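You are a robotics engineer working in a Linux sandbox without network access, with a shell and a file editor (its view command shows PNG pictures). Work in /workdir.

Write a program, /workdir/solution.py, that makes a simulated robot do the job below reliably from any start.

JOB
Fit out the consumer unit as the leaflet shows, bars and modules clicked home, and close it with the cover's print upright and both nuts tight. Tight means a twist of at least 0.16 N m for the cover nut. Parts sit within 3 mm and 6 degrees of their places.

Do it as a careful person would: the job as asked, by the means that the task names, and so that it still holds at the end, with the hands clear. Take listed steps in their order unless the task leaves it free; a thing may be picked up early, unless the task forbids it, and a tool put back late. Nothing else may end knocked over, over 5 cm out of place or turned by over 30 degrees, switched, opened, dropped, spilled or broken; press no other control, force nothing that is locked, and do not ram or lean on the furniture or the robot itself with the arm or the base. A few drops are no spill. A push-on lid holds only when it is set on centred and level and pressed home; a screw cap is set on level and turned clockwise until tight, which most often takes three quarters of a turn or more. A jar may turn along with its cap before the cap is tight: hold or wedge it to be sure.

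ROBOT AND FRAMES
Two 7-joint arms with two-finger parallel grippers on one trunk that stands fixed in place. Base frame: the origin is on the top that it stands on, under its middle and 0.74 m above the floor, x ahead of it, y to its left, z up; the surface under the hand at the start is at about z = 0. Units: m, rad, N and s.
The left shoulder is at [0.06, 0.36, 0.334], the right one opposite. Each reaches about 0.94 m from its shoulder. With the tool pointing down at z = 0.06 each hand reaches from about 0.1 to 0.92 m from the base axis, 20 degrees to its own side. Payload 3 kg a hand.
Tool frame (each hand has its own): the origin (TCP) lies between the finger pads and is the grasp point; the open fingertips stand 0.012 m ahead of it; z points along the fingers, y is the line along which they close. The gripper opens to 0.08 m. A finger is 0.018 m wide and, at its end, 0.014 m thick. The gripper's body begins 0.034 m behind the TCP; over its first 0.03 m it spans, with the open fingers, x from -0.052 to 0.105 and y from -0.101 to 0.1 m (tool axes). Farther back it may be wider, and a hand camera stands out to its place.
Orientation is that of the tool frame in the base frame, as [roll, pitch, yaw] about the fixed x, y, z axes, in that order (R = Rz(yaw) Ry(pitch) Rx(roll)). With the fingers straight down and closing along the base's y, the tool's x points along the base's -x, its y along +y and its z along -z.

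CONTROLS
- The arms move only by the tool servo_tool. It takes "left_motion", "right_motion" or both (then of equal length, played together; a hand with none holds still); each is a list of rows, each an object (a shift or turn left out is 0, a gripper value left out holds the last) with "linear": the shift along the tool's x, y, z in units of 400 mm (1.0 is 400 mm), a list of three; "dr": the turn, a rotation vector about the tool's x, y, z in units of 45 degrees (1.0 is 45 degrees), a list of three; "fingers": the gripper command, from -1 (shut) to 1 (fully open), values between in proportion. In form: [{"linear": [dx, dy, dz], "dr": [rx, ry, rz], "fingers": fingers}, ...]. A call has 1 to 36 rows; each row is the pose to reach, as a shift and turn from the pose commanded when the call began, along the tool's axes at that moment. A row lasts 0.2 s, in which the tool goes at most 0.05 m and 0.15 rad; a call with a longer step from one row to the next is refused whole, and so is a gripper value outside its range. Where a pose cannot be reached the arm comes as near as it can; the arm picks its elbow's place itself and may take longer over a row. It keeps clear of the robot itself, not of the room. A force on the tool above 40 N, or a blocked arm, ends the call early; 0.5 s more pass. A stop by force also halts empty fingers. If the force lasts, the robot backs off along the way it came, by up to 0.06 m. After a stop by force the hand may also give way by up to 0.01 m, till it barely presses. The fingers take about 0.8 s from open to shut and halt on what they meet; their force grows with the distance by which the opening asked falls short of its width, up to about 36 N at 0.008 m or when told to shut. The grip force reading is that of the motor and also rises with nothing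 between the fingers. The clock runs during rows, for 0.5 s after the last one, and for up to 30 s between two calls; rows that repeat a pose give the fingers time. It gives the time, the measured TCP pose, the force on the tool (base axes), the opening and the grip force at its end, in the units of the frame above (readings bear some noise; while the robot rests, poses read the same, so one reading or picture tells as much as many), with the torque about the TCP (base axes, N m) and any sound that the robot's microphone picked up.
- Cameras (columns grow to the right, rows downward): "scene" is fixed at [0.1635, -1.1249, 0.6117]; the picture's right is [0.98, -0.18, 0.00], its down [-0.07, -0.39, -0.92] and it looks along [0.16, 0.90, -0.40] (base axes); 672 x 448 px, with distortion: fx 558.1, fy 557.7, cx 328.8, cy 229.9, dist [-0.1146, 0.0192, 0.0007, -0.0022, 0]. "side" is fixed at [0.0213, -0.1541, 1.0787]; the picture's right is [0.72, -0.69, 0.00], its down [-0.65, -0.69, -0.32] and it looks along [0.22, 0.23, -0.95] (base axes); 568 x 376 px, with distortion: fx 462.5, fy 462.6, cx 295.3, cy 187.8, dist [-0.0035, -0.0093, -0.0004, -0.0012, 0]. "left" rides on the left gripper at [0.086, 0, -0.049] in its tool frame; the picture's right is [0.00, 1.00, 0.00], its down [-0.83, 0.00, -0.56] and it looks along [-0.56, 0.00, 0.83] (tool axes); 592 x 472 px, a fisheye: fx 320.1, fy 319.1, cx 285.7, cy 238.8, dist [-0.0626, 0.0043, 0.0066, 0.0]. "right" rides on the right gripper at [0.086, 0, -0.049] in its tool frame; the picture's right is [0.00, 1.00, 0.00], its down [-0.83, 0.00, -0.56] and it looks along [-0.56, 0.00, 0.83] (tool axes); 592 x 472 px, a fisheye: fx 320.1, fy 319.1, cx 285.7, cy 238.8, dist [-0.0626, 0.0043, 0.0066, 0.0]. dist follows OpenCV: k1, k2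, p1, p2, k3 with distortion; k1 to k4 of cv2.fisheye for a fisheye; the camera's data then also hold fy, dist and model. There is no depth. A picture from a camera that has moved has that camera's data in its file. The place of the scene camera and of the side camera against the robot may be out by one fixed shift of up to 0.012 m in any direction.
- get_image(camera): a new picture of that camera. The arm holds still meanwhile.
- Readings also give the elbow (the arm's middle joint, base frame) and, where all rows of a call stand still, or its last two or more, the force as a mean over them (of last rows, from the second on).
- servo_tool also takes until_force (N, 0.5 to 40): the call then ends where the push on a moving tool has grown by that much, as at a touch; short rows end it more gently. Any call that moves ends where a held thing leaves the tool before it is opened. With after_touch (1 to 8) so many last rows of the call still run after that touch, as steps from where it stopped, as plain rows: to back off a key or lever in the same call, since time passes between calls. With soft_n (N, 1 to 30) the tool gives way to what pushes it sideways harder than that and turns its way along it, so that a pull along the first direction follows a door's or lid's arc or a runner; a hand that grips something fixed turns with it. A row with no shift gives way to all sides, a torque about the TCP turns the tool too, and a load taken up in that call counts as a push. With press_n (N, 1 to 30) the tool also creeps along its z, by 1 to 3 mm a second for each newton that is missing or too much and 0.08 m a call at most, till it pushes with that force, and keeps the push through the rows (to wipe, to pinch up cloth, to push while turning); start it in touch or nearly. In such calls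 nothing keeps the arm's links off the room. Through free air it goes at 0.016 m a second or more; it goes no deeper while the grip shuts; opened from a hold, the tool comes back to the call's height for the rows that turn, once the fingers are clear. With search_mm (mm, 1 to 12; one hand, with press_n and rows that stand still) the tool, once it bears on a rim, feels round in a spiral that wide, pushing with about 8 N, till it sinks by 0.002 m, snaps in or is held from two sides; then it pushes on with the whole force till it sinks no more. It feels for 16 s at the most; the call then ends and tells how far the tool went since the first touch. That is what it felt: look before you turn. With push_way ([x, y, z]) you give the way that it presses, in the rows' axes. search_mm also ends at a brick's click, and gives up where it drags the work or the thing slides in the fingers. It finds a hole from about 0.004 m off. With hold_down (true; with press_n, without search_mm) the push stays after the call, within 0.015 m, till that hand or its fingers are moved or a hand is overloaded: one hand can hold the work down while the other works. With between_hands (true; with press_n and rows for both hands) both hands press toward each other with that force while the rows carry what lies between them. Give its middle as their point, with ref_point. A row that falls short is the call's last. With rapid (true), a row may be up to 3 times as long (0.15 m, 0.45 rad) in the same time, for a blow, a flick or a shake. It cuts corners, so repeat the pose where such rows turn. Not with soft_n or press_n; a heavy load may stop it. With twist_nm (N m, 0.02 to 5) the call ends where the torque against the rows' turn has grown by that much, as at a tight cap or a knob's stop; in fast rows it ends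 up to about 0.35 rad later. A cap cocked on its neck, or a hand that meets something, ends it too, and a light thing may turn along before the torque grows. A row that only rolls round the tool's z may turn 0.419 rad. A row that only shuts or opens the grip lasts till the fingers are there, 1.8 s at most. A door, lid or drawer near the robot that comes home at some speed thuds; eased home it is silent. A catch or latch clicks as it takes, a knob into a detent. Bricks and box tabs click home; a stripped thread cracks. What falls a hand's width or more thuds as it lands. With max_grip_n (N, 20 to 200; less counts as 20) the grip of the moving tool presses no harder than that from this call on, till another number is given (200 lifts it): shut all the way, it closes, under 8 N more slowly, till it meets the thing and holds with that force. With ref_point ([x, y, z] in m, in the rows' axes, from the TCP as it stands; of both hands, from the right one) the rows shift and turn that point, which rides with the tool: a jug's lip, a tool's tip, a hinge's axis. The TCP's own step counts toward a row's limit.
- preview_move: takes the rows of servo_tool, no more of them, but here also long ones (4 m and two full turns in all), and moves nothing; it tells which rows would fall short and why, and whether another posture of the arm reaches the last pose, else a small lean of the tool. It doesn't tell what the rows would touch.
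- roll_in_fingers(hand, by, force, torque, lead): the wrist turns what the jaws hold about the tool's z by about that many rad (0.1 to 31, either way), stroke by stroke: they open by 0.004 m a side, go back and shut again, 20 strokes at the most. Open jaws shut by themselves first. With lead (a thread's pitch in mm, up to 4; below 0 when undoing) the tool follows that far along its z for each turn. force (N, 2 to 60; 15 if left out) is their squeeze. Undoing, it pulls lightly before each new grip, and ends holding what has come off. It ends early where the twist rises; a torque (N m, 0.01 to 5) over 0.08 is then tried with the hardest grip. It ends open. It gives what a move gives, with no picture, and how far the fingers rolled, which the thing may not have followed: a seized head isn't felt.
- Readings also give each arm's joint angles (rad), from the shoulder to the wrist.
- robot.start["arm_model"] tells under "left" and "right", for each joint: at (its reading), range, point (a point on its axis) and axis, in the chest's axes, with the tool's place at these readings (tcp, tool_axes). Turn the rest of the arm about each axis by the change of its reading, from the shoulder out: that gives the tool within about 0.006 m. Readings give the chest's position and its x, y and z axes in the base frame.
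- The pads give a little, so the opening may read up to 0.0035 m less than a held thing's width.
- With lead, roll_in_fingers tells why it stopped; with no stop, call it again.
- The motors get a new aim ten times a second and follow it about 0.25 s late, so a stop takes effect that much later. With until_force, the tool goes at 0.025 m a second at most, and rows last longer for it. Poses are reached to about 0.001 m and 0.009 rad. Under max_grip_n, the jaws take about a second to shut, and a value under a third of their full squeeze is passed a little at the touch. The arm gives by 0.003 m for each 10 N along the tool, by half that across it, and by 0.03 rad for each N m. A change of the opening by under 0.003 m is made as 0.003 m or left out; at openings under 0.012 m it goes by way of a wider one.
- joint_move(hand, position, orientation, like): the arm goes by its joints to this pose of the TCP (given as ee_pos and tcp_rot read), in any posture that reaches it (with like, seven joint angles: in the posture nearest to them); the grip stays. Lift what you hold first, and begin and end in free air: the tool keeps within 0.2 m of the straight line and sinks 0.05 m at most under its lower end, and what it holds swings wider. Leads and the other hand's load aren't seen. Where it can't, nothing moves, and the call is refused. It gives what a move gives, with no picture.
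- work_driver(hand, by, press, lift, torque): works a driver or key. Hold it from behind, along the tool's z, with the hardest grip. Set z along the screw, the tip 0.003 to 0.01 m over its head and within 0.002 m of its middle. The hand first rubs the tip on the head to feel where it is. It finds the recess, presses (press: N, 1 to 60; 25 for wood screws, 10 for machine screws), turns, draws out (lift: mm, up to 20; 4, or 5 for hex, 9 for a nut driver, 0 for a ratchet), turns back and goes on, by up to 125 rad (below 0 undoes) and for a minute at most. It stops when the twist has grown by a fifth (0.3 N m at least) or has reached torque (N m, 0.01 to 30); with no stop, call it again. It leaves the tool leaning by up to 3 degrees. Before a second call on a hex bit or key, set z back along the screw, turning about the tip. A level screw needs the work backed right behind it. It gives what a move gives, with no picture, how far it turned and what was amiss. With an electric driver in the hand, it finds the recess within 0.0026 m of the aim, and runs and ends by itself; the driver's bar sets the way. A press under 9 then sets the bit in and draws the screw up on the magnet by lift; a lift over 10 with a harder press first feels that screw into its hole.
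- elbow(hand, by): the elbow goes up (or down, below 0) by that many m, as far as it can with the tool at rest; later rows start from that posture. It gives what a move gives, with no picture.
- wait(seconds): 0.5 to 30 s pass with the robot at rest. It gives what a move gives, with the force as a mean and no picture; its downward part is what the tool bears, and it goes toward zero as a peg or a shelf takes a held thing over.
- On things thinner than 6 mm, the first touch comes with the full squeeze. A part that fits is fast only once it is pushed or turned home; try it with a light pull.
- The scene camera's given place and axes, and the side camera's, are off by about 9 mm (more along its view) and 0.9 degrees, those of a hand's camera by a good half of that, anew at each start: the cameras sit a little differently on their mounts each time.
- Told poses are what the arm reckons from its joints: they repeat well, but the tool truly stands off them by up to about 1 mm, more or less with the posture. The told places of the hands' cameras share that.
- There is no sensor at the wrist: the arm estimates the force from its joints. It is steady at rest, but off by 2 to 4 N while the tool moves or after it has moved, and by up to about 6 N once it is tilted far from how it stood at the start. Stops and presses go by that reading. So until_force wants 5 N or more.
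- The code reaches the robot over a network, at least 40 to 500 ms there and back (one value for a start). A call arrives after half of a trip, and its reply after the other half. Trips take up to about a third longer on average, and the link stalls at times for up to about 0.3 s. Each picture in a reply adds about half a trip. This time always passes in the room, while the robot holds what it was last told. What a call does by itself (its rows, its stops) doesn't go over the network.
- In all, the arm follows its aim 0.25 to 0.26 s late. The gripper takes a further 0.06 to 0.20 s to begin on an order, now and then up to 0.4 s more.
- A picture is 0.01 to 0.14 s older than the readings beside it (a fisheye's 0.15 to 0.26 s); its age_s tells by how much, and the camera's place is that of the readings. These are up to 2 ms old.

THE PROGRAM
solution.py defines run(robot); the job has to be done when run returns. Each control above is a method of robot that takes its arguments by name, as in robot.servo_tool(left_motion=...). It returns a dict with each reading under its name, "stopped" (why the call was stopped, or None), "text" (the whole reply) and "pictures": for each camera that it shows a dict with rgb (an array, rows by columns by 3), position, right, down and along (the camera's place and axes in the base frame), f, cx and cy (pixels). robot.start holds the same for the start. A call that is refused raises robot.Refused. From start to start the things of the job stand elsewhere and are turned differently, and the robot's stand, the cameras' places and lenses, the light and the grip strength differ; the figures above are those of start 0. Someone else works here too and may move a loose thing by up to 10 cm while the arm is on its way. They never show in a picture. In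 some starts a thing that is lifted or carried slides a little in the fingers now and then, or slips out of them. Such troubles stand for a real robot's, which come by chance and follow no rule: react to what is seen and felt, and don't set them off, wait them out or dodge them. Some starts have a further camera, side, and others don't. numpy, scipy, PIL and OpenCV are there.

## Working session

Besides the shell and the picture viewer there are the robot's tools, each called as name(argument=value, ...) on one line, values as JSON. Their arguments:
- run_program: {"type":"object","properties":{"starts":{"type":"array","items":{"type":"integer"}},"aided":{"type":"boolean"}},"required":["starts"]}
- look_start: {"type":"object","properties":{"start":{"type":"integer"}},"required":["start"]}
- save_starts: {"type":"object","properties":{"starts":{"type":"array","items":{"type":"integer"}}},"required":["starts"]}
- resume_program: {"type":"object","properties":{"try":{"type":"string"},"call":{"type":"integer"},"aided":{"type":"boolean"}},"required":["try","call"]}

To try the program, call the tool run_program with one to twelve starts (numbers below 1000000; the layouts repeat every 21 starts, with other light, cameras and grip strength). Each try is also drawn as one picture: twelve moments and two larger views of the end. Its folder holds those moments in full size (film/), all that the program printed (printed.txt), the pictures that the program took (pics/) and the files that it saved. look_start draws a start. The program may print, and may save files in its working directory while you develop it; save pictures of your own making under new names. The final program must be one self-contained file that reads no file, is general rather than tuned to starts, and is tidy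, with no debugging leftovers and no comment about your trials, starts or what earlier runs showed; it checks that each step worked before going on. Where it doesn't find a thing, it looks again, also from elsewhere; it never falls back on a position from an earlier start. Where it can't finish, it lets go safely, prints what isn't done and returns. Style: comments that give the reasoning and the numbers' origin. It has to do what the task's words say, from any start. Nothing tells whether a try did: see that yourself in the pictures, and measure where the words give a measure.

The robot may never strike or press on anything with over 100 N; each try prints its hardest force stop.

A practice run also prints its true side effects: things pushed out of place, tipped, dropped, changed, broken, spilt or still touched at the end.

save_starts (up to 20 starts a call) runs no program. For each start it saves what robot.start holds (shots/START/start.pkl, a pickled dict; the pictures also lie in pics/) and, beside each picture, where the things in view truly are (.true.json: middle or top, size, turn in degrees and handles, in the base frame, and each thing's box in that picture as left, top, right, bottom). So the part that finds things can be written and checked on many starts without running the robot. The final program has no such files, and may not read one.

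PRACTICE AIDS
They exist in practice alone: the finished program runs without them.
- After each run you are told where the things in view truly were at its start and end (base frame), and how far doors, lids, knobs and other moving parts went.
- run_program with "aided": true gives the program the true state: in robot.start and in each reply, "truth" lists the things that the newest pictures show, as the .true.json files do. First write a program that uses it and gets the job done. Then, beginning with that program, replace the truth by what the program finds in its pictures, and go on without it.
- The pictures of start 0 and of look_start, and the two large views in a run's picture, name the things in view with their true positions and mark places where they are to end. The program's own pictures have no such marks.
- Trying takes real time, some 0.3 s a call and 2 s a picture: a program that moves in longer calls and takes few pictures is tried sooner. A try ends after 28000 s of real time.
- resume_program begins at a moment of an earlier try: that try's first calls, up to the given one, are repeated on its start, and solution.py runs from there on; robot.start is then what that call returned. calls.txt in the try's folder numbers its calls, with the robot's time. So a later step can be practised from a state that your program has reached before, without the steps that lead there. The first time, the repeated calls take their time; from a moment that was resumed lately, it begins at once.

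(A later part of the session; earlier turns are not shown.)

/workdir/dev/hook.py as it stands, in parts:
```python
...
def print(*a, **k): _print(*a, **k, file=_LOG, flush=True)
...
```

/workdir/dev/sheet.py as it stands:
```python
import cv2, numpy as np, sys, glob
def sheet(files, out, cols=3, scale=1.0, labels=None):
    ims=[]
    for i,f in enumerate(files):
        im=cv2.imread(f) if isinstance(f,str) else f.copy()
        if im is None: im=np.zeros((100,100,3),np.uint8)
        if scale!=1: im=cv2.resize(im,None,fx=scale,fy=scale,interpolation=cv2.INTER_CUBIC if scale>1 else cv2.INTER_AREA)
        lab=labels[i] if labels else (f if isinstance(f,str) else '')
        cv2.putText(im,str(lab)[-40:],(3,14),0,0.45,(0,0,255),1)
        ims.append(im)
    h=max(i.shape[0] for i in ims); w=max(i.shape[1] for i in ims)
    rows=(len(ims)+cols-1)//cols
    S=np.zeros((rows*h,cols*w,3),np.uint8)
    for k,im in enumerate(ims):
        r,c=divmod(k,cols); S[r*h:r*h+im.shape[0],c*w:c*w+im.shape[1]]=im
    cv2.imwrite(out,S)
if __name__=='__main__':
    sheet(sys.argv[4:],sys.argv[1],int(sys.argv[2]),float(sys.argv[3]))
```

View /workdir/view/end67.png

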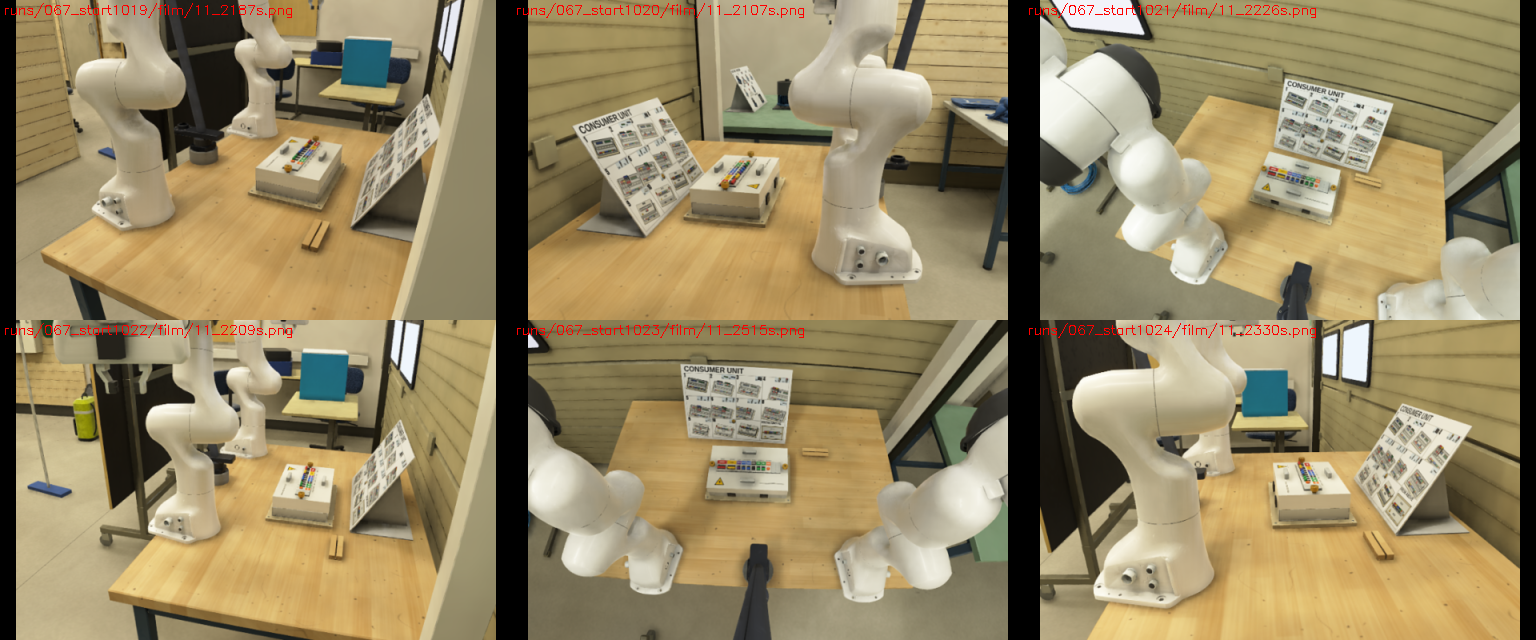

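View /workdir/runs/067_start1023/film.png

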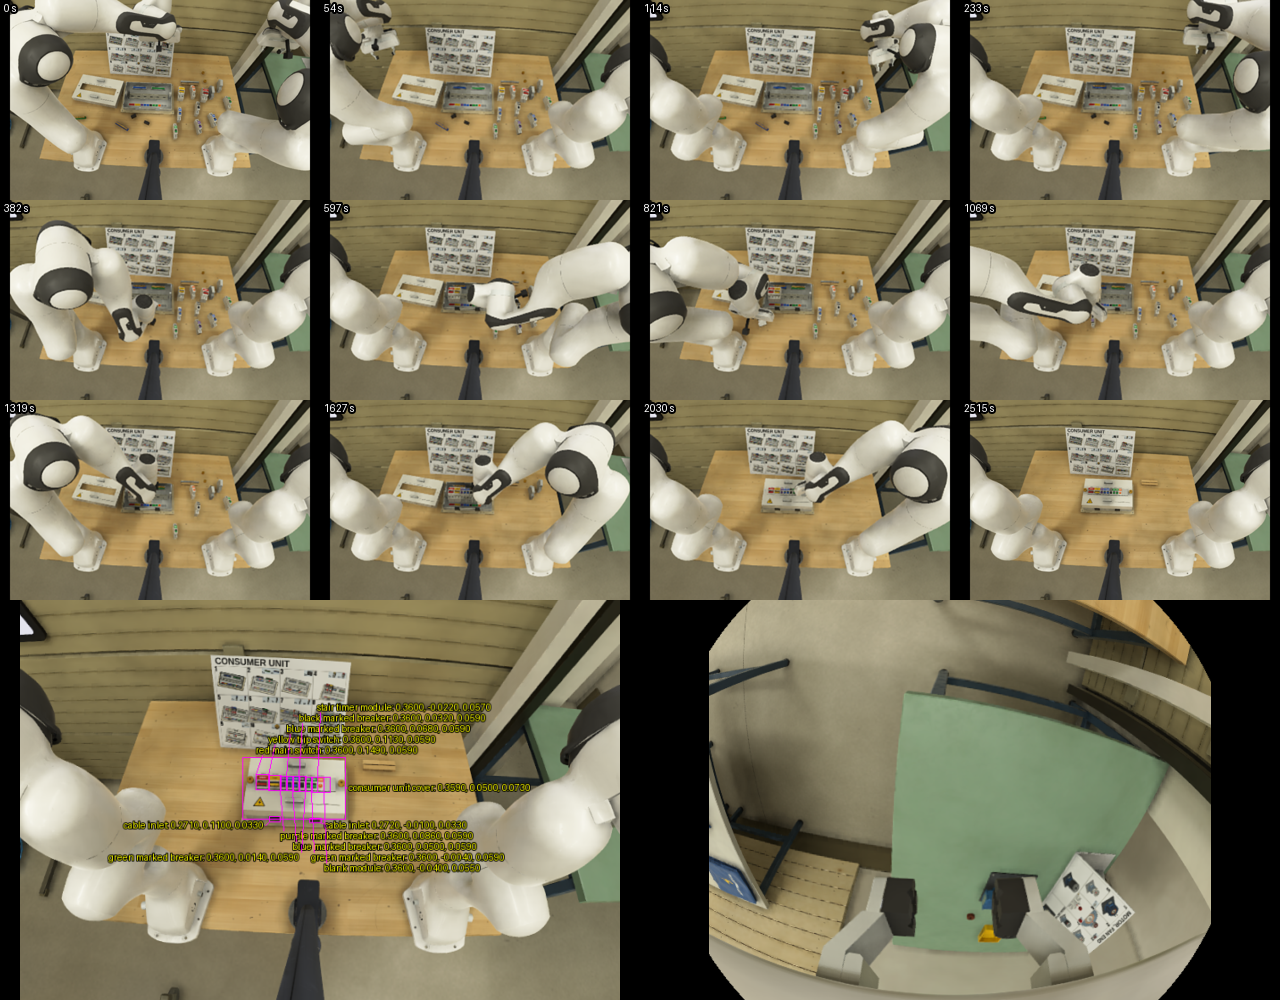

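run_program(starts=[1025,1026,1027,1028,1029,1030])

```text
start 1025: the program ran to its end; ended at 2408 s after 1096 calls; force stops 0; side effects: none; picture: runs/068_start1025/film.png
truly, at the start (base frame, m): cable inlet middle [0.236, 0.081, 0.012], turned -83.0 degrees; cable inlet middle [0.196, 0.117, 0.012], turned -100.0 degrees; comb busbar middle [0.485, -0.17, 0.015], turned -90.0 degrees; consumer unit cover middle [0.404, 0.41, 0.028], turned -88.0 degrees; neutral bar middle [0.241, 0.31, 0.011], turned -71.0 degrees; earth bar middle [0.163, 0.45, 0.011], turned -56.0 degrees; red main switch middle [0.378, -0.256, 0.037], turned -85.0 degrees; yellow trip switch middle [0.379, -0.111, 0.037], turned -94.0 degrees; purple marked breaker middle [0.265, -0.247, 0.037], turned -108.0 degrees; blue marked breaker middle [0.208, -0.028, 0.037], turned -72.0 degrees; blue marked breaker middle [0.255, -0.302, 0.037], turned -96.0 degrees; black marked breaker middle [0.155, -0.138, 0.037], turned -112.0 degrees; green marked breaker middle [0.282, -0.343, 0.037], turned -86.0 degrees; green marked breaker middle [0.258, -0.083, 0.037], turned -88.0 degrees; stair timer module middle [0.4, -0.175, 0.035], turned -100.0 degrees; blank module middle [0.386, -0.311, 0.033], turned -89.0 degrees
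truly, at the end (base frame, m): cable inlet middle [0.271, 0.04, 0.033], turned -90.0 degrees; comb busbar middle [0.323, 0.099, 0.067], turned 90.0 degrees; consumer unit cover middle [0.36, 0.1, 0.073], turned -90.0 degrees; neutral bar middle [0.422, 0.16, 0.036], turned 90.0 degrees; earth bar middle [0.422, 0.04, 0.036], turned 90.0 degrees; red main switch middle [0.36, 0.199, 0.059], turned -90.0 degrees; yellow trip switch middle [0.36, 0.163, 0.059], turned -90.0 degrees; purple marked breaker middle [0.36, 0.136, 0.059], turned -90.0 degrees; blue marked breaker middle [0.36, 0.118, 0.059], turned -90.0 degrees; blue marked breaker middle [0.36, 0.1, 0.059], turned -90.0 degrees; black marked breaker middle [0.36, 0.082, 0.059], turned -90.0 degrees; green marked breaker middle [0.36, 0.046, 0.059], turned -90.0 degrees; green marked breaker middle [0.36, 0.064, 0.059], turned -90.0 degrees; stair timer module middle [0.36, 0.028, 0.057], turned -90.0 degrees; blank module middle [0.36, -0.008, 0.055], turned -90.0 degrees; blank module middle [0.36, 0.01, 0.055], turned -90.0 degrees
earth: the earth is no longer in its place
The consumer unit is fitted out and closed, and both nuts are tight.

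start 1026: the program ran to its end; ended at 2202 s after 1148 calls; force stops 0; side effects: none; picture: runs/068_start1026/film.png
truly, at the start (base frame, m): cable inlet middle [0.222, 0.048, 0.012], turned -60.0 degrees; cable inlet middle [0.197, -0.014, 0.012], turned -124.0 degrees; comb busbar middle [0.485, -0.27, 0.015], turned -90.0 degrees; consumer unit cover middle [0.432, 0.371, 0.028], turned -94.0 degrees; neutral bar middle [0.144, 0.148, 0.011], turned -118.0 degrees; earth bar middle [0.224, 0.333, 0.011], turned -75.0 degrees; red main switch middle [0.408, -0.339, 0.037], turned -69.0 degrees; yellow trip switch middle [0.397, -0.186, 0.037], turned -96.0 degrees; purple marked breaker middle [0.275, -0.339, 0.037], turned -90.0 degrees; blue marked breaker middle [0.215, -0.18, 0.037], turned -95.0 degrees; blue marked breaker middle [0.221, -0.377, 0.037], turned -89.0 degrees; black marked breaker middle [0.298, -0.294, 0.037], turned -88.0 degrees; green marked breaker middle [0.252, -0.452, 0.037], turned -126.0 degrees; green marked breaker middle [0.283, -0.251, 0.037], turned -87.0 degrees; stair timer module middle [0.404, -0.266, 0.035], turned -96.0 degrees; blank module middle [0.392, -0.4, 0.033], turned -96.0 degrees
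truly, at the end (base frame, m): cable inlet middle [0.272, 0.06, 0.033], turned -90.0 degrees; cable inlet middle [0.271, -0.06, 0.033], turned -90.0 degrees; comb busbar middle [0.323, 0.0, 0.067], turned 90.0 degrees; consumer unit cover middle [0.359, 0.0, 0.073], turned -90.0 degrees; neutral bar middle [0.422, 0.06, 0.036], turned -90.0 degrees; earth bar middle [0.422, -0.06, 0.036], turned -90.0 degrees; red main switch middle [0.36, 0.099, 0.059], turned -90.0 degrees; yellow trip switch middle [0.36, 0.063, 0.059], turned -90.0 degrees; purple marked breaker middle [0.36, 0.036, 0.059], turned -90.0 degrees; blue marked breaker middle [0.36, 0.018, 0.059], turned -90.0 degrees; blue marked breaker middle [0.36, 0.0, 0.059], turned -90.0 degrees; black marked breaker middle [0.36, -0.018, 0.059], turned -90.0 degrees; green marked breaker middle [0.36, -0.054, 0.059], turned -91.0 degrees; green marked breaker middle [0.36, -0.036, 0.059], turned -91.0 degrees; stair timer module middle [0.36, -0.072, 0.057], turned -91.0 degrees; blank module middle [0.36, -0.09, 0.055], turned -90.0 degrees
blue: stopped in row 8 (left hand): the held thing left the tool; the commanded pose is now the measured one
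orange: stopped in row 4 (right hand): the held thing left the tool; the commanded pose is now the measured one
orange: stopped in row 6 (right hand): the held thing left the tool; the commanded pose is now the measured one
orange: stopped in row 4 (right hand): the held thing left the tool; the commanded pose is now the measured one
nut: the right hand did not get where it was sent
The consumer unit is fitted out and closed, and both nuts are tight.

start 1027: the program ran to its end; ended at 3055 s after 1410 calls; force stops 0; side effects: none; picture: runs/068_start1027/film.png
truly, at the start (base frame, m): cable inlet middle [0.214, 0.066, 0.012], turned -123.0 degrees; cable inlet middle [0.228, -0.045, 0.012], turned -112.0 degrees; comb busbar middle [0.485, -0.22, 0.015], turned -90.0 degrees; consumer unit cover middle [0.386, 0.378, 0.028], turned -89.0 degrees; neutral bar middle [0.234, 0.214, 0.011], turned -80.0 degrees; earth bar middle [0.218, 0.363, 0.011], turned -61.0 degrees; red main switch middle [0.401, -0.286, 0.037], turned -96.0 degrees; yellow trip switch middle [0.394, -0.15, 0.037], turned -82.0 degrees; purple marked breaker middle [0.262, -0.302, 0.037], turned -78.0 degrees; blue marked breaker middle [0.192, -0.116, 0.037], turned -94.0 degrees; blue marked breaker middle [0.285, -0.356, 0.037], turned -94.0 degrees; black marked breaker middle [0.193, -0.243, 0.037], turned -85.0 degrees; green marked breaker middle [0.303, -0.438, 0.037], turned -90.0 degrees; green marked breaker middle [0.263, -0.182, 0.037], turned -82.0 degrees; stair timer module middle [0.38, -0.234, 0.035], turned -91.0 degrees; blank module middle [0.406, -0.344, 0.033], turned -84.0 degrees
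truly, at the end (base frame, m): cable inlet middle [0.272, 0.11, 0.033], turned -90.0 degrees; cable inlet middle [0.272, -0.01, 0.033], turned -90.0 degrees; comb busbar middle [0.324, 0.05, 0.067], turned 90.0 degrees; consumer unit cover middle [0.359, 0.05, 0.073], turned -90.0 degrees; neutral bar middle [0.422, 0.11, 0.036], turned -90.0 degrees; earth bar middle [0.422, -0.01, 0.036], turned -90.0 degrees; red main switch middle [0.36, 0.149, 0.059], turned -90.0 degrees; yellow trip switch middle [0.36, 0.113, 0.059], turned -90.0 degrees; purple marked breaker middle [0.36, 0.086, 0.059], turned -90.0 degrees; blue marked breaker middle [0.36, 0.068, 0.059], turned -90.0 degrees; blue marked breaker middle [0.36, 0.05, 0.059], turned -90.0 degrees; black marked breaker middle [0.36, 0.032, 0.059], turned -90.0 degrees; green marked breaker middle [0.36, -0.004, 0.059], turned -91.0 degrees; green marked breaker middle [0.36, 0.014, 0.059], turned -90.0 degrees; stair timer module middle [0.36, -0.022, 0.057], turned -91.0 degrees; blank module middle [0.36, -0.04, 0.055], turned -90.0 degrees
neutral: the fingers did not close on the neutral as they should
earth: stopped in row 7 (right hand): the held thing left the tool; the commanded pose is now the measured one
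red: stopped in row 8 (right hand): the held thing left the tool; the commanded pose is now the measured one
nut: stopped (right hand): the held thing left the tool; the commanded pose is now the measured one
The consumer unit is fitted out and closed, and both nuts are tight.

start 1028: the program ran to its end; ended at 2208 s after 1145 calls; force stops 0; side effects: none; picture: runs/068_start1028/film.png
truly, at the start (base frame, m): cable inlet middle [0.181, -0.027, 0.012], turned -112.0 degrees; cable inlet middle [0.222, -0.179, 0.012], turned -81.0 degrees; comb busbar middle [0.485, -0.37, 0.015], turned -90.0 degrees; consumer unit cover middle [0.392, 0.268, 0.028], turned -94.0 degrees; neutral bar middle [0.171, 0.158, 0.011], turned -77.0 degrees; earth bar middle [0.182, 0.3, 0.011], turned -114.0 degrees; red main switch middle [0.375, -0.458, 0.037], turned -90.0 degrees; yellow trip switch middle [0.394, -0.291, 0.037], turned -101.0 degrees; purple marked breaker middle [0.257, -0.447, 0.037], turned -88.0 degrees; blue marked breaker middle [0.22, -0.304, 0.037], turned -87.0 degrees; blue marked breaker middle [0.157, -0.457, 0.037], turned -86.0 degrees; black marked breaker middle [0.233, -0.393, 0.037], turned -91.0 degrees; green marked breaker middle [0.253, -0.565, 0.037], turned -119.0 degrees; green marked breaker middle [0.156, -0.248, 0.037], turned -106.0 degrees; stair timer module middle [0.374, -0.363, 0.035], turned -85.0 degrees; blank module middle [0.404, -0.515, 0.033], turned -88.0 degrees
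truly, at the end (base frame, m): cable inlet middle [0.272, -0.16, 0.033], turned -90.0 degrees; cable inlet middle [0.271, -0.04, 0.033], turned -90.0 degrees; comb busbar middle [0.324, -0.1, 0.067], turned 90.0 degrees; consumer unit cover middle [0.359, -0.1, 0.073], turned -90.0 degrees; neutral bar middle [0.422, -0.04, 0.036], turned -90.0 degrees; earth bar middle [0.422, -0.16, 0.036], turned -90.0 degrees; red main switch middle [0.36, -0.001, 0.059], turned -90.0 degrees; yellow trip switch middle [0.36, -0.037, 0.059], turned -90.0 degrees; purple marked breaker middle [0.36, -0.064, 0.059], turned -90.0 degrees; blue marked breaker middle [0.36, -0.082, 0.059], turned -90.0 degrees; blue marked breaker middle [0.36, -0.1, 0.059], turned -90.0 degrees; black marked breaker middle [0.36, -0.118, 0.059], turned -90.0 degrees; green marked breaker middle [0.36, -0.136, 0.059], turned -90.0 degrees; green marked breaker middle [0.36, -0.154, 0.059], turned -90.0 degrees; stair timer module middle [0.36, -0.172, 0.057], turned -90.0 degrees; blank module middle [0.36, -0.19, 0.055], turned -90.0 degrees
earth: the earth is no longer in its place
inlet: the left hand did not get where it was sent
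comb: stopped in row 4 (right hand): the held thing left the tool; the commanded pose is now the measured one
The consumer unit is fitted out and closed, and both nuts are tight.

start 1029: the program ran to its end; ended at 2246 s after 1064 calls; force stops 0; side effects: none; picture: runs/068_start1029/film.png
truly, at the start (base frame, m): cable inlet middle [0.166, 0.137, 0.012], turned -92.0 degrees; cable inlet middle [0.208, 0.014, 0.012], turned -101.0 degrees; comb busbar middle [0.485, -0.17, 0.015], turned -90.0 degrees; consumer unit cover middle [0.396, 0.43, 0.028], turned -83.0 degrees; neutral bar middle [0.164, 0.264, 0.011], turned -122.0 degrees; earth bar middle [0.252, 0.406, 0.011], turned -110.0 degrees; red main switch middle [0.376, -0.231, 0.037], turned -92.0 degrees; yellow trip switch middle [0.394, -0.103, 0.037], turned -107.0 degrees; purple marked breaker middle [0.251, -0.254, 0.037], turned -94.0 degrees; blue marked breaker middle [0.224, -0.096, 0.037], turned -100.0 degrees; blue marked breaker middle [0.137, -0.246, 0.037], turned -113.0 degrees; black marked breaker middle [0.259, -0.199, 0.037], turned -97.0 degrees; green marked breaker middle [0.25, -0.321, 0.037], turned -65.0 degrees; green marked breaker middle [0.282, -0.149, 0.037], turned -80.0 degrees; stair timer module middle [0.393, -0.168, 0.035], turned -98.0 degrees; blank module middle [0.402, -0.306, 0.033], turned -99.0 degrees
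truly, at the end (base frame, m): cable inlet middle [0.272, 0.04, 0.033], turned -90.0 degrees; cable inlet middle [0.272, 0.16, 0.033], turned 90.0 degrees; comb busbar middle [0.324, 0.1, 0.067], turned 90.0 degrees; consumer unit cover middle [0.36, 0.099, 0.073], turned -90.0 degrees; neutral bar middle [0.422, 0.16, 0.036], turned 90.0 degrees; earth bar middle [0.422, 0.04, 0.036], turned -90.0 degrees; red main switch middle [0.36, 0.199, 0.059], turned -90.0 degrees; yellow trip switch middle [0.36, 0.163, 0.059], turned -90.0 degrees; purple marked breaker middle [0.36, 0.136, 0.059], turned -90.0 degrees; blue marked breaker middle [0.36, 0.118, 0.059], turned -90.0 degrees; blue marked breaker middle [0.36, 0.1, 0.059], turned -90.0 degrees; black marked breaker middle [0.36, 0.082, 0.059], turned -90.0 degrees; green marked breaker middle [0.36, 0.046, 0.059], turned -90.0 degrees; green marked breaker middle [0.36, 0.064, 0.059], turned -90.0 degrees; stair timer module middle [0.36, 0.028, 0.057], turned -90.0 degrees; blank module middle [0.36, 0.01, 0.055], turned -90.0 degrees
neutral: the neutral is no longer in its place
neutral: the neutral is no longer in its place
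red: stopped in row 6 (right hand): the held thing left the tool; the commanded pose is now the measured one
The consumer unit is fitted out and closed, and both nuts are tight.

start 1030: the program ran to its end; ended at 2665 s after 1319 calls; force stops 0; side effects: none; picture: runs/068_start1030/film.png
truly, at the start (base frame, m): cable inlet middle [0.179, 0.039, 0.012], turned -79.0 degrees; cable inlet middle [0.204, -0.055, 0.012], turned -119.0 degrees; comb busbar middle [0.485, -0.22, 0.015], turned -90.0 degrees; consumer unit cover middle [0.379, 0.387, 0.028], turned -88.0 degrees; neutral bar middle [0.17, 0.242, 0.011], turned -56.0 degrees; earth bar middle [0.221, 0.338, 0.011], turned -115.0 degrees; red main switch middle [0.392, -0.284, 0.037], turned -80.0 degrees; yellow trip switch middle [0.396, -0.162, 0.037], turned -87.0 degrees; purple marked breaker middle [0.22, -0.301, 0.037], turned -81.0 degrees; blue marked breaker middle [0.184, -0.128, 0.037], turned -83.0 degrees; blue marked breaker middle [0.239, -0.354, 0.037], turned -84.0 degrees; black marked breaker middle [0.183, -0.242, 0.037], turned -92.0 degrees; green marked breaker middle [0.364, -0.444, 0.037], turned -91.0 degrees; green marked breaker middle [0.297, -0.143, 0.037], turned -117.0 degrees; stair timer module middle [0.385, -0.207, 0.035], turned -93.0 degrees; blank module middle [0.368, -0.344, 0.033], turned -98.0 degrees
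truly, at the end (base frame, m): comb busbar middle [0.323, 0.049, 0.067], turned 90.0 degrees; consumer unit cover middle [0.36, 0.05, 0.073], turned -90.0 degrees; neutral bar middle [0.422, 0.11, 0.036], turned -90.0 degrees; earth bar middle [0.422, -0.01, 0.036], turned 90.0 degrees; red main switch middle [0.36, 0.149, 0.059], turned -91.0 degrees; yellow trip switch middle [0.36, 0.113, 0.059], turned -90.0 degrees; purple marked breaker middle [0.36, 0.086, 0.059], turned -91.0 degrees; blue marked breaker middle [0.36, 0.068, 0.059], turned -91.0 degrees; blue marked breaker middle [0.36, 0.05, 0.059], turned -91.0 degrees; black marked breaker middle [0.36, 0.032, 0.059], turned -90.0 degrees; green marked breaker middle [0.36, -0.004, 0.059], turned -90.0 degrees; green marked breaker middle [0.36, 0.014, 0.059], turned -90.0 degrees; stair timer module middle [0.36, -0.022, 0.057], turned -90.0 degrees; blank module middle [0.36, -0.04, 0.055], turned -90.0 degrees; blank module middle [0.36, -0.058, 0.055], turned -90.0 degrees; cover nut middle [0.36, -0.083, 0.092], turned -25.0 degrees
nut: stopped (right hand): the held thing left the tool; the commanded pose is now the measured one
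nut: the fingers did not close on the nut as they should
nut: no hand can get at the nut
nut: no hand can get at the nut
nut: no hand can get at the nut
nut: no hand can get at the nut
nut: no hand can get at the nut
nut: no hand can get at the nut
The consumer unit is fitted out and closed, and both nuts are tight.
```

```bash
cd /workdir; cp solution.py dev/solution_068.py; f=""; for s in 1025 1026 1027 1028 1029 1030; do f="$f $(ls runs/068_start$s/film/*.png | tail -1)"; done; python3 dev/sheet.py view/end68.png 3 0.8 $f; cat dev/replay.py; cat src/e_search.py | head -5; sed -n '/^def look_round/,$p' src/h_survey.py
```

```text
"""Rebuild the state of a final-build try from its pictures."""
exec(open('/workdir/dev/rv.py').read())
import json,re
def pic(run,n):
    f=glob.glob(f'{run}/pics/{n:03d}_[lr]*.png')[0]; p=json.load(open(f[:-3]+'json')); p['rgb']=cv2.imread(f)[...,::-1]
    return p,('left' if 'left' in f else 'right')
def PV(cell,run,n,opening=0.08):
    p,side=pic(run,n); a=getattr(cell,side); st=cell.robot.start; p0=st['pictures'][side]
    cam=lambda p: pose(p['position'],Rotation.from_matrix(np.array([p['right'],p['down'],p['along']]).T).as_matrix())
    tool0=pose(st[side+'_ee_pos'],Rotation.from_euler('xyz',st[side+'_tcp_rot']).as_matrix())
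    v=View(p,cam(p)@inv(cam(p0))@tool0,opening,a.mount,a.white); v.side=side; return v
def numbers(run): return sorted(int(re.findall(r'(\d+)_[lr]\w+.png',f)[0]) for f in glob.glob(f'{run}/pics/*_[lr]*.png'))[2:]
def surveyed(run):
    s=int(run.split('start')[1]); f=f'{run}/surveyed.pkl'
    class Rb: start=load(f'/workdir/shots/{s}/start.pkl')
    c=Cell(Rb())
    if not os.path.exists(f):
        ns=numbers(run); g=globals(); old=g['look_from']
        def lf(arm,poses):
            if pic(run,ns[0])[1]!=arm.side: raise NoWay('')
            return PV(c,run,ns.pop(0))
        g['look_from']=lf; to=Arm.take_over; Arm.take_over=lambda s: None
        survey(c); g['look_from']=old; Arm.take_over=to
        pickle.dump(dict(unit=c.unit,leaflet=c.leaflet,table=c.table,things=[(t.kind,t.T) for t in c.things],cal={a.side:(a.mount,a.white) for a in c.arms}),open(f,'wb'))
    d=load(f); c.unit,c.leaflet,c.table=d['unit'],d['leaflet'],d['table']; c.things=[Thing(*t) for t in d['things']]
    for a in c.arms: a.mount,a.white=d['cal'][a.side]; a.q=PARKED.copy()
    return c
def at_step(c,index):
    for k,m,p in STEPS[:index]:
        t=c.loose(k)[0]; t.T=c.unit@(COMB_SEAT if k=='comb' else p); t.seated=True
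    c.clicks=len(c.clipped()); c.goals={kind: c.unit @ place for kind, _, place in STEPS + STEPS[:index:-1] + [STEPS[index]]}
    return c
def save_ck(c,n,f):
    st=dict(n=n,clicks=c.clicks,unit=c.unit,table=c.table,leaflet=c.leaflet,things=[dict(vars(t)) for t in c.things],view=0,fresh=True,
        start={k:v for k,v in c.robot.start.items() if k not in('pictures','truth','text')},arms={a.side:dict(mount=a.mount,white=a.white,load=None) for a in c.arms})
    pickle.dump(st,open(f,'wb'))
def debug(text,T=None): print('   '+text,'' if T is None else (untwist(T)*1000).round(1))
def call_of(run,n):
    return [int(l.split()[0]) for l in open(f'{run}/calls.txt') if 'get_image' in l][numbers(run).index(n)]


# ---------------------------------------------------------------- finding a thing however it has fallen

LOOSE_SPREAD = np.array([0.27, 0.11, 0.14], np.float32)  # as TONE_SPREAD, with room for shadows and slanted faces
def look_round(arm, middle, distance):
    """Slanted views of a place from all sides that an arm can get to."""
    views = []
    arm.take_over()
    for yaw in (np.arange(0, 360, 72) + np.random.uniform(-36, 36)) * DEG:  # a second round gives new views
        with contextlib.suppress(NoWay):
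            views.append(look_from(arm, (viewpoint(middle, distance + far, yaw + swing * DEG, lean * DEG)
                                         for far in (0, 0.05) for lean in (0, 12) for swing in (0, 20, -20))))
    return views


def settled(views, thing, others):
    """A thing that lies nearly flat on the table lies exactly so."""
    shape, T = thing.shape, thing.T
    if thing.kind == 'nut':  # round, so its x may as well be level
        T = T @ flat(0, 0, -np.arctan2(T[2, 0], T[2, 1]))
    if thing.kind == 'inlet' and T[2, 2] < 0:  # its top and its underside are alike
        T = T @ pose(shape.centre, turn(0, np.pi)) @ pose(-shape.centre)
    level = laid_flat(shape, T)
    if face_of(shape, T) is None and np.abs(shape.wire(T) - shape.wire(level)).max() > 3.5 * MM:
        return T
    return fit(views, shape, level, others, ON_TABLE, (3, 2, 1.5), pose(apply(level, shape.centre)))[0]


def examine(cell, views, middle, half, hints):
    """Add the one missing thing that best explains close views of a place, in any pose. False if none does."""
    half += 0.12 * ('cover' in missing(cell))
    windows = [Window(view, cell.backdrop(), middle, half, max(MM, half / 150)) for view in views]
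    ground, found = Ground(cell.scene(), middle[:2] - half, middle[:2] + half), []
    doubtful = [t.kind for t in cell.things if t.fallen and set(lookalikes(t.kind)) & set(missing(cell))]
    for kind in dict.fromkeys(missing(cell) + doubtful):
        near = [T for T in [t.T for t in hints if t.kind == kind] + [cell.goals[kind]]
                if np.linalg.norm(T[:3, 3] - middle) < half]
        worth, support, T = best_pose(SHAPES[kind], views, windows, ground, cell.scene(), paints_of([kind]), near)
        debug(f'examine {kind} {worth:.2f} {support:.2f} {apply(T, SHAPES[kind].centre).round(3)} {T[2, :3].round(2)}')
        if support > 0.5 and worth > (0.8 if support > 0.88 else 1):  # grey on grey shows only by its edges
            found.append((worth, Thing(kind, T)))
    if found:
        thing = max(found, key=lambda f: f[0])[1]
        thing.T = settled(views, thing, cell.scene())
        cell.things.append(thing)
        identify(cell, views, thing)
        share_names(cell)
    return bool(found)


def search(cell, views, area, lost=()):
    """Look closely wherever some views hint at a missing thing. From afar a thing on its side may pass for one that
    stands, so what is found so is only returned as hints."""
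    check_things(cell, views)
    count = len(cell.things)
    take_stock(cell, views, area)
    cell.things, hints = cell.things[:count], cell.things[count:]
    places = [(apply(t.T, t.shape.centre), 0.1) for t in hints] + (suspects(cell, views, area) if missing(cell) else [])
    done = []
    for middle, half in places + [(np.r_[np.clip(t.T[:2, 3], *AREA), 0.02], 0.1) for t in lost]:
        if missing(cell) and all(np.linalg.norm((middle - other)[:2]) > 0.05 for other in done):
            done.append(middle)
            arm = cell.left if middle[1] > 0 else cell.right
            close = look_round(arm, middle, 0.14 + 0.8 * half + 0.1 * ('cover' in missing(cell)))
            check_things(cell, close)
            for _ in range(5):
                if len(close) < 2 or not missing(cell) or not examine(cell, close, middle, half, [*hints, *lost]):
                    break
                check_things(cell, close, but=cell.things[-1])
    return hints


def search_table(cell, lost):
    """Look for what is missing: round the places where things were lost, then all over the table from new places."""
    for thing in lost:
        if missing(cell):
            x, y = np.clip(thing.T[:2, 3], *AREA)
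            arm = cell.left if y > 0 else cell.right
            arm.take_over()
            places = [(max(x + dx, 0.25), y + dy) for dx, dy in ((0.05, 0), (-0.03, 0.07), (-0.03, -0.07))]
            search(cell, looks_down(arm, places, 0.3), np.clip([(x - 0.2, y - 0.2), (x + 0.2, y + 0.2)], *AREA), [thing])
    hints = []
    for shift in (0.03, -0.02):
        views = []
        for arm in cell.arms if missing(cell) else ():
            arm.take_over()
            views += sweep(arm, shift)
        if views:
            hints = search(cell, views, AREA)
    for thing in hints:  # a close look was of no help
        if thing.kind in missing(cell) and all(np.linalg.norm((thing.T - t.T)[:3, 3]) > 0.018 for t in cell.loose()):
            cell.things.append(thing)


def find_again(cell, kind):
    """Search till all things of a kind are known, since one that is lost may lie where the next is to go."""
    for _ in range(4):
        if cell.clock > PATIENCE:
            raise Hopeless('the job has taken far too long')
        lost, cell.lost = cell.lost, []
        if lost or kind in missing(cell):
            search_table(cell, lost)
            cell.lost = [t for t in lost if t.kind == kind and kind in missing(cell)]
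        if any(t.fallen for t in cell.things):  # this may hide or be the missing one
            return
    if not cell.loose(kind):
        raise Hopeless(f'no loose {kind} is to be seen')
```

View /workdir/view/end68.png

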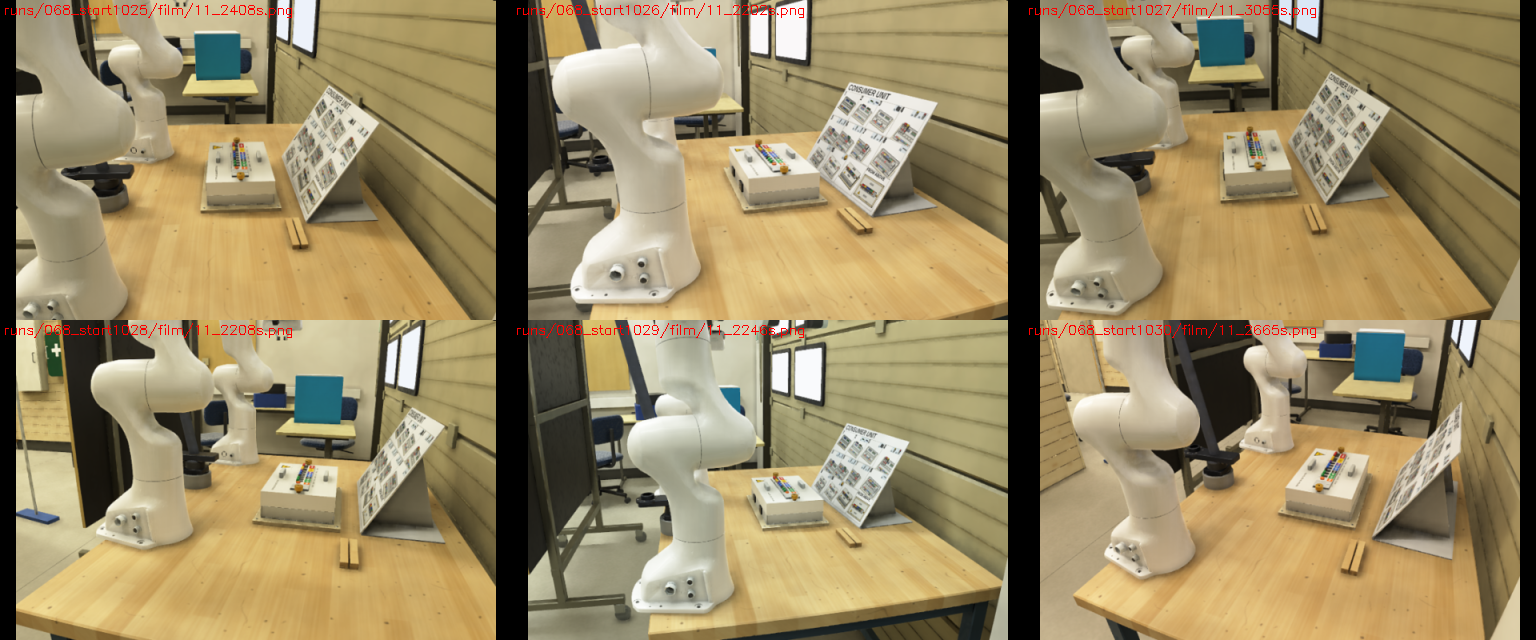

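```bash
cd /workdir; ls runs/068_start1030/film; python3 - <<'EOF'
import glob,re,sys
sys.path.insert(0,'dev')
from sheet import sheet
f=sorted(glob.glob('runs/068_start1030/pics/*_[lr]*.png'),key=lambda p:int(re.findall(r'(\d+)_[lr]\w+.png',p)[0]))
print(len(f))
sel=f[-96::4]
sheet(sel,'view/n1030.png',6,0.45,[p.split('/')[-1] for p in sel])
EOF
```

```text
00_0s.png
01_55s.png
02_112s.png
03_256s.png
04_404s.png
05_622s.png
06_898s.png
07_1109s.png
08_1365s.png
09_1810s.png
10_2255s.png
11_2665s.png
185
```

View /workdir/view/n1030.png

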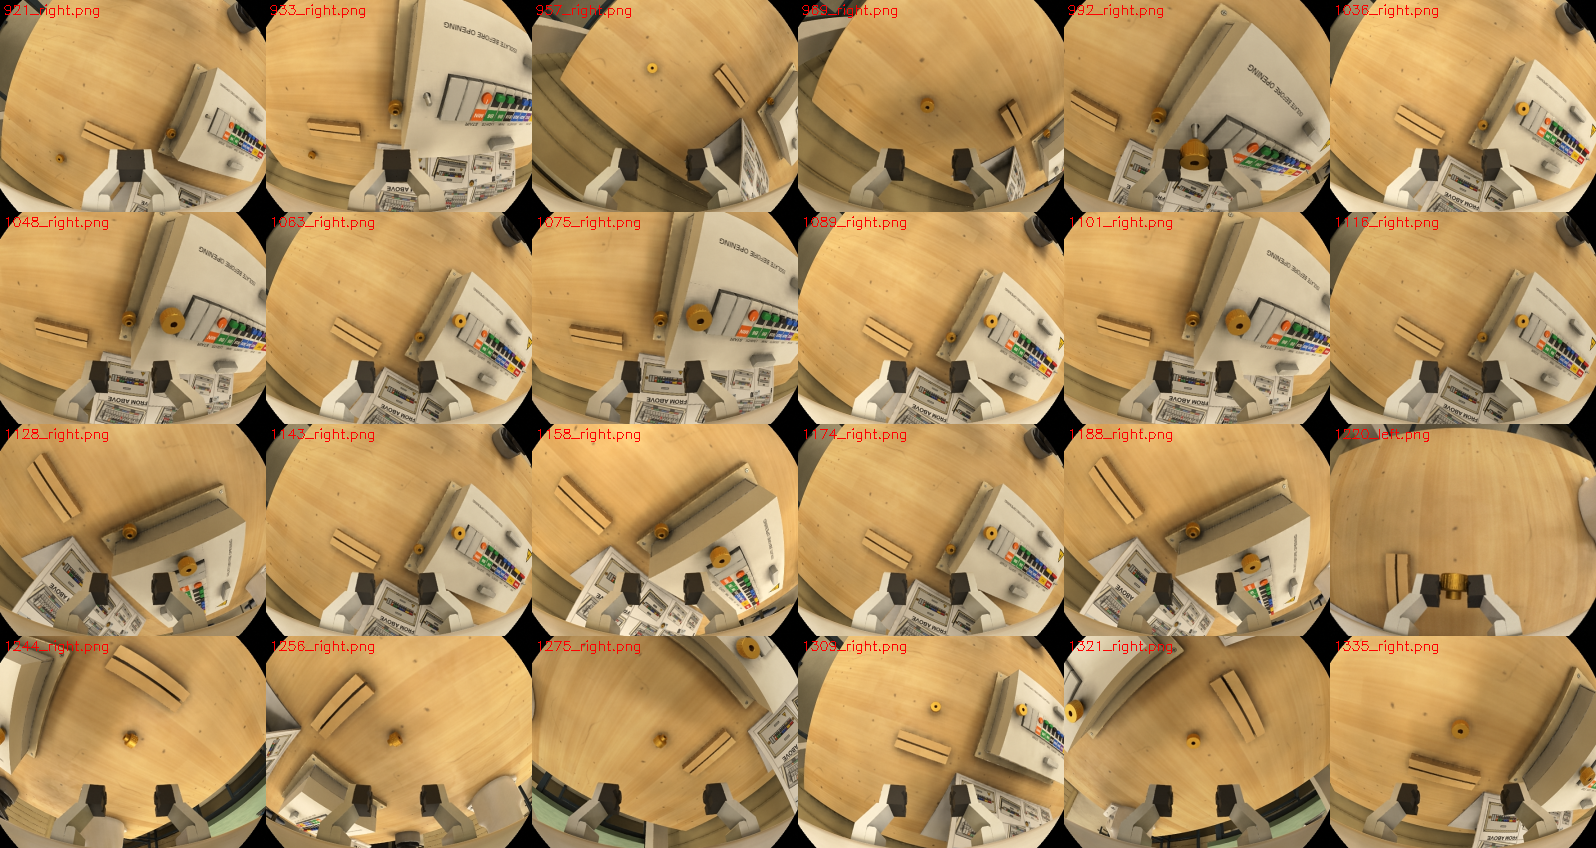

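```bash
cd /workdir; grep -n -i -E "\b(trial|trials|practice|run [0-9]|start [0-9]|layout|earlier run|tested|tuned|todo|debug|open\(|pickle|imread|imwrite|truth)" solution.py; echo ---; awk 'length>125{print FILENAME": "FNR": "$0}' solution.py; echo ---; grep -n -A32 "^def candidates" solution.py; echo ---; head -5 runs/067_start1020/calls.txt; grep -i -e stop -e force runs/067_start1020/calls.txt | head; cat runs/067_start1020/printed.txt
```

```text
---
solution.py: 115:               + [(0, y, -75, 29) for y in range(-72, 73, 36)] + [(x, y, -45, 11) for x in (-9, 9) for y in range(-90, 91, 15)]
solution.py: 1730:                  for node in itertools.product(*((i - 1, i, i + 1) for i in last)) if node not in paths and abs(node[2]) < 10}
---
---
1 3.1 s joint_move
2 4.7 s joint_move
3 5.8 s wait
4 5.9 s get_image
5 15.3 s joint_move
earth: the left hand did not get where it was sent
earth: the left hand did not get where it was sent
The consumer unit is fitted out and closed, and both nuts are tight.
```

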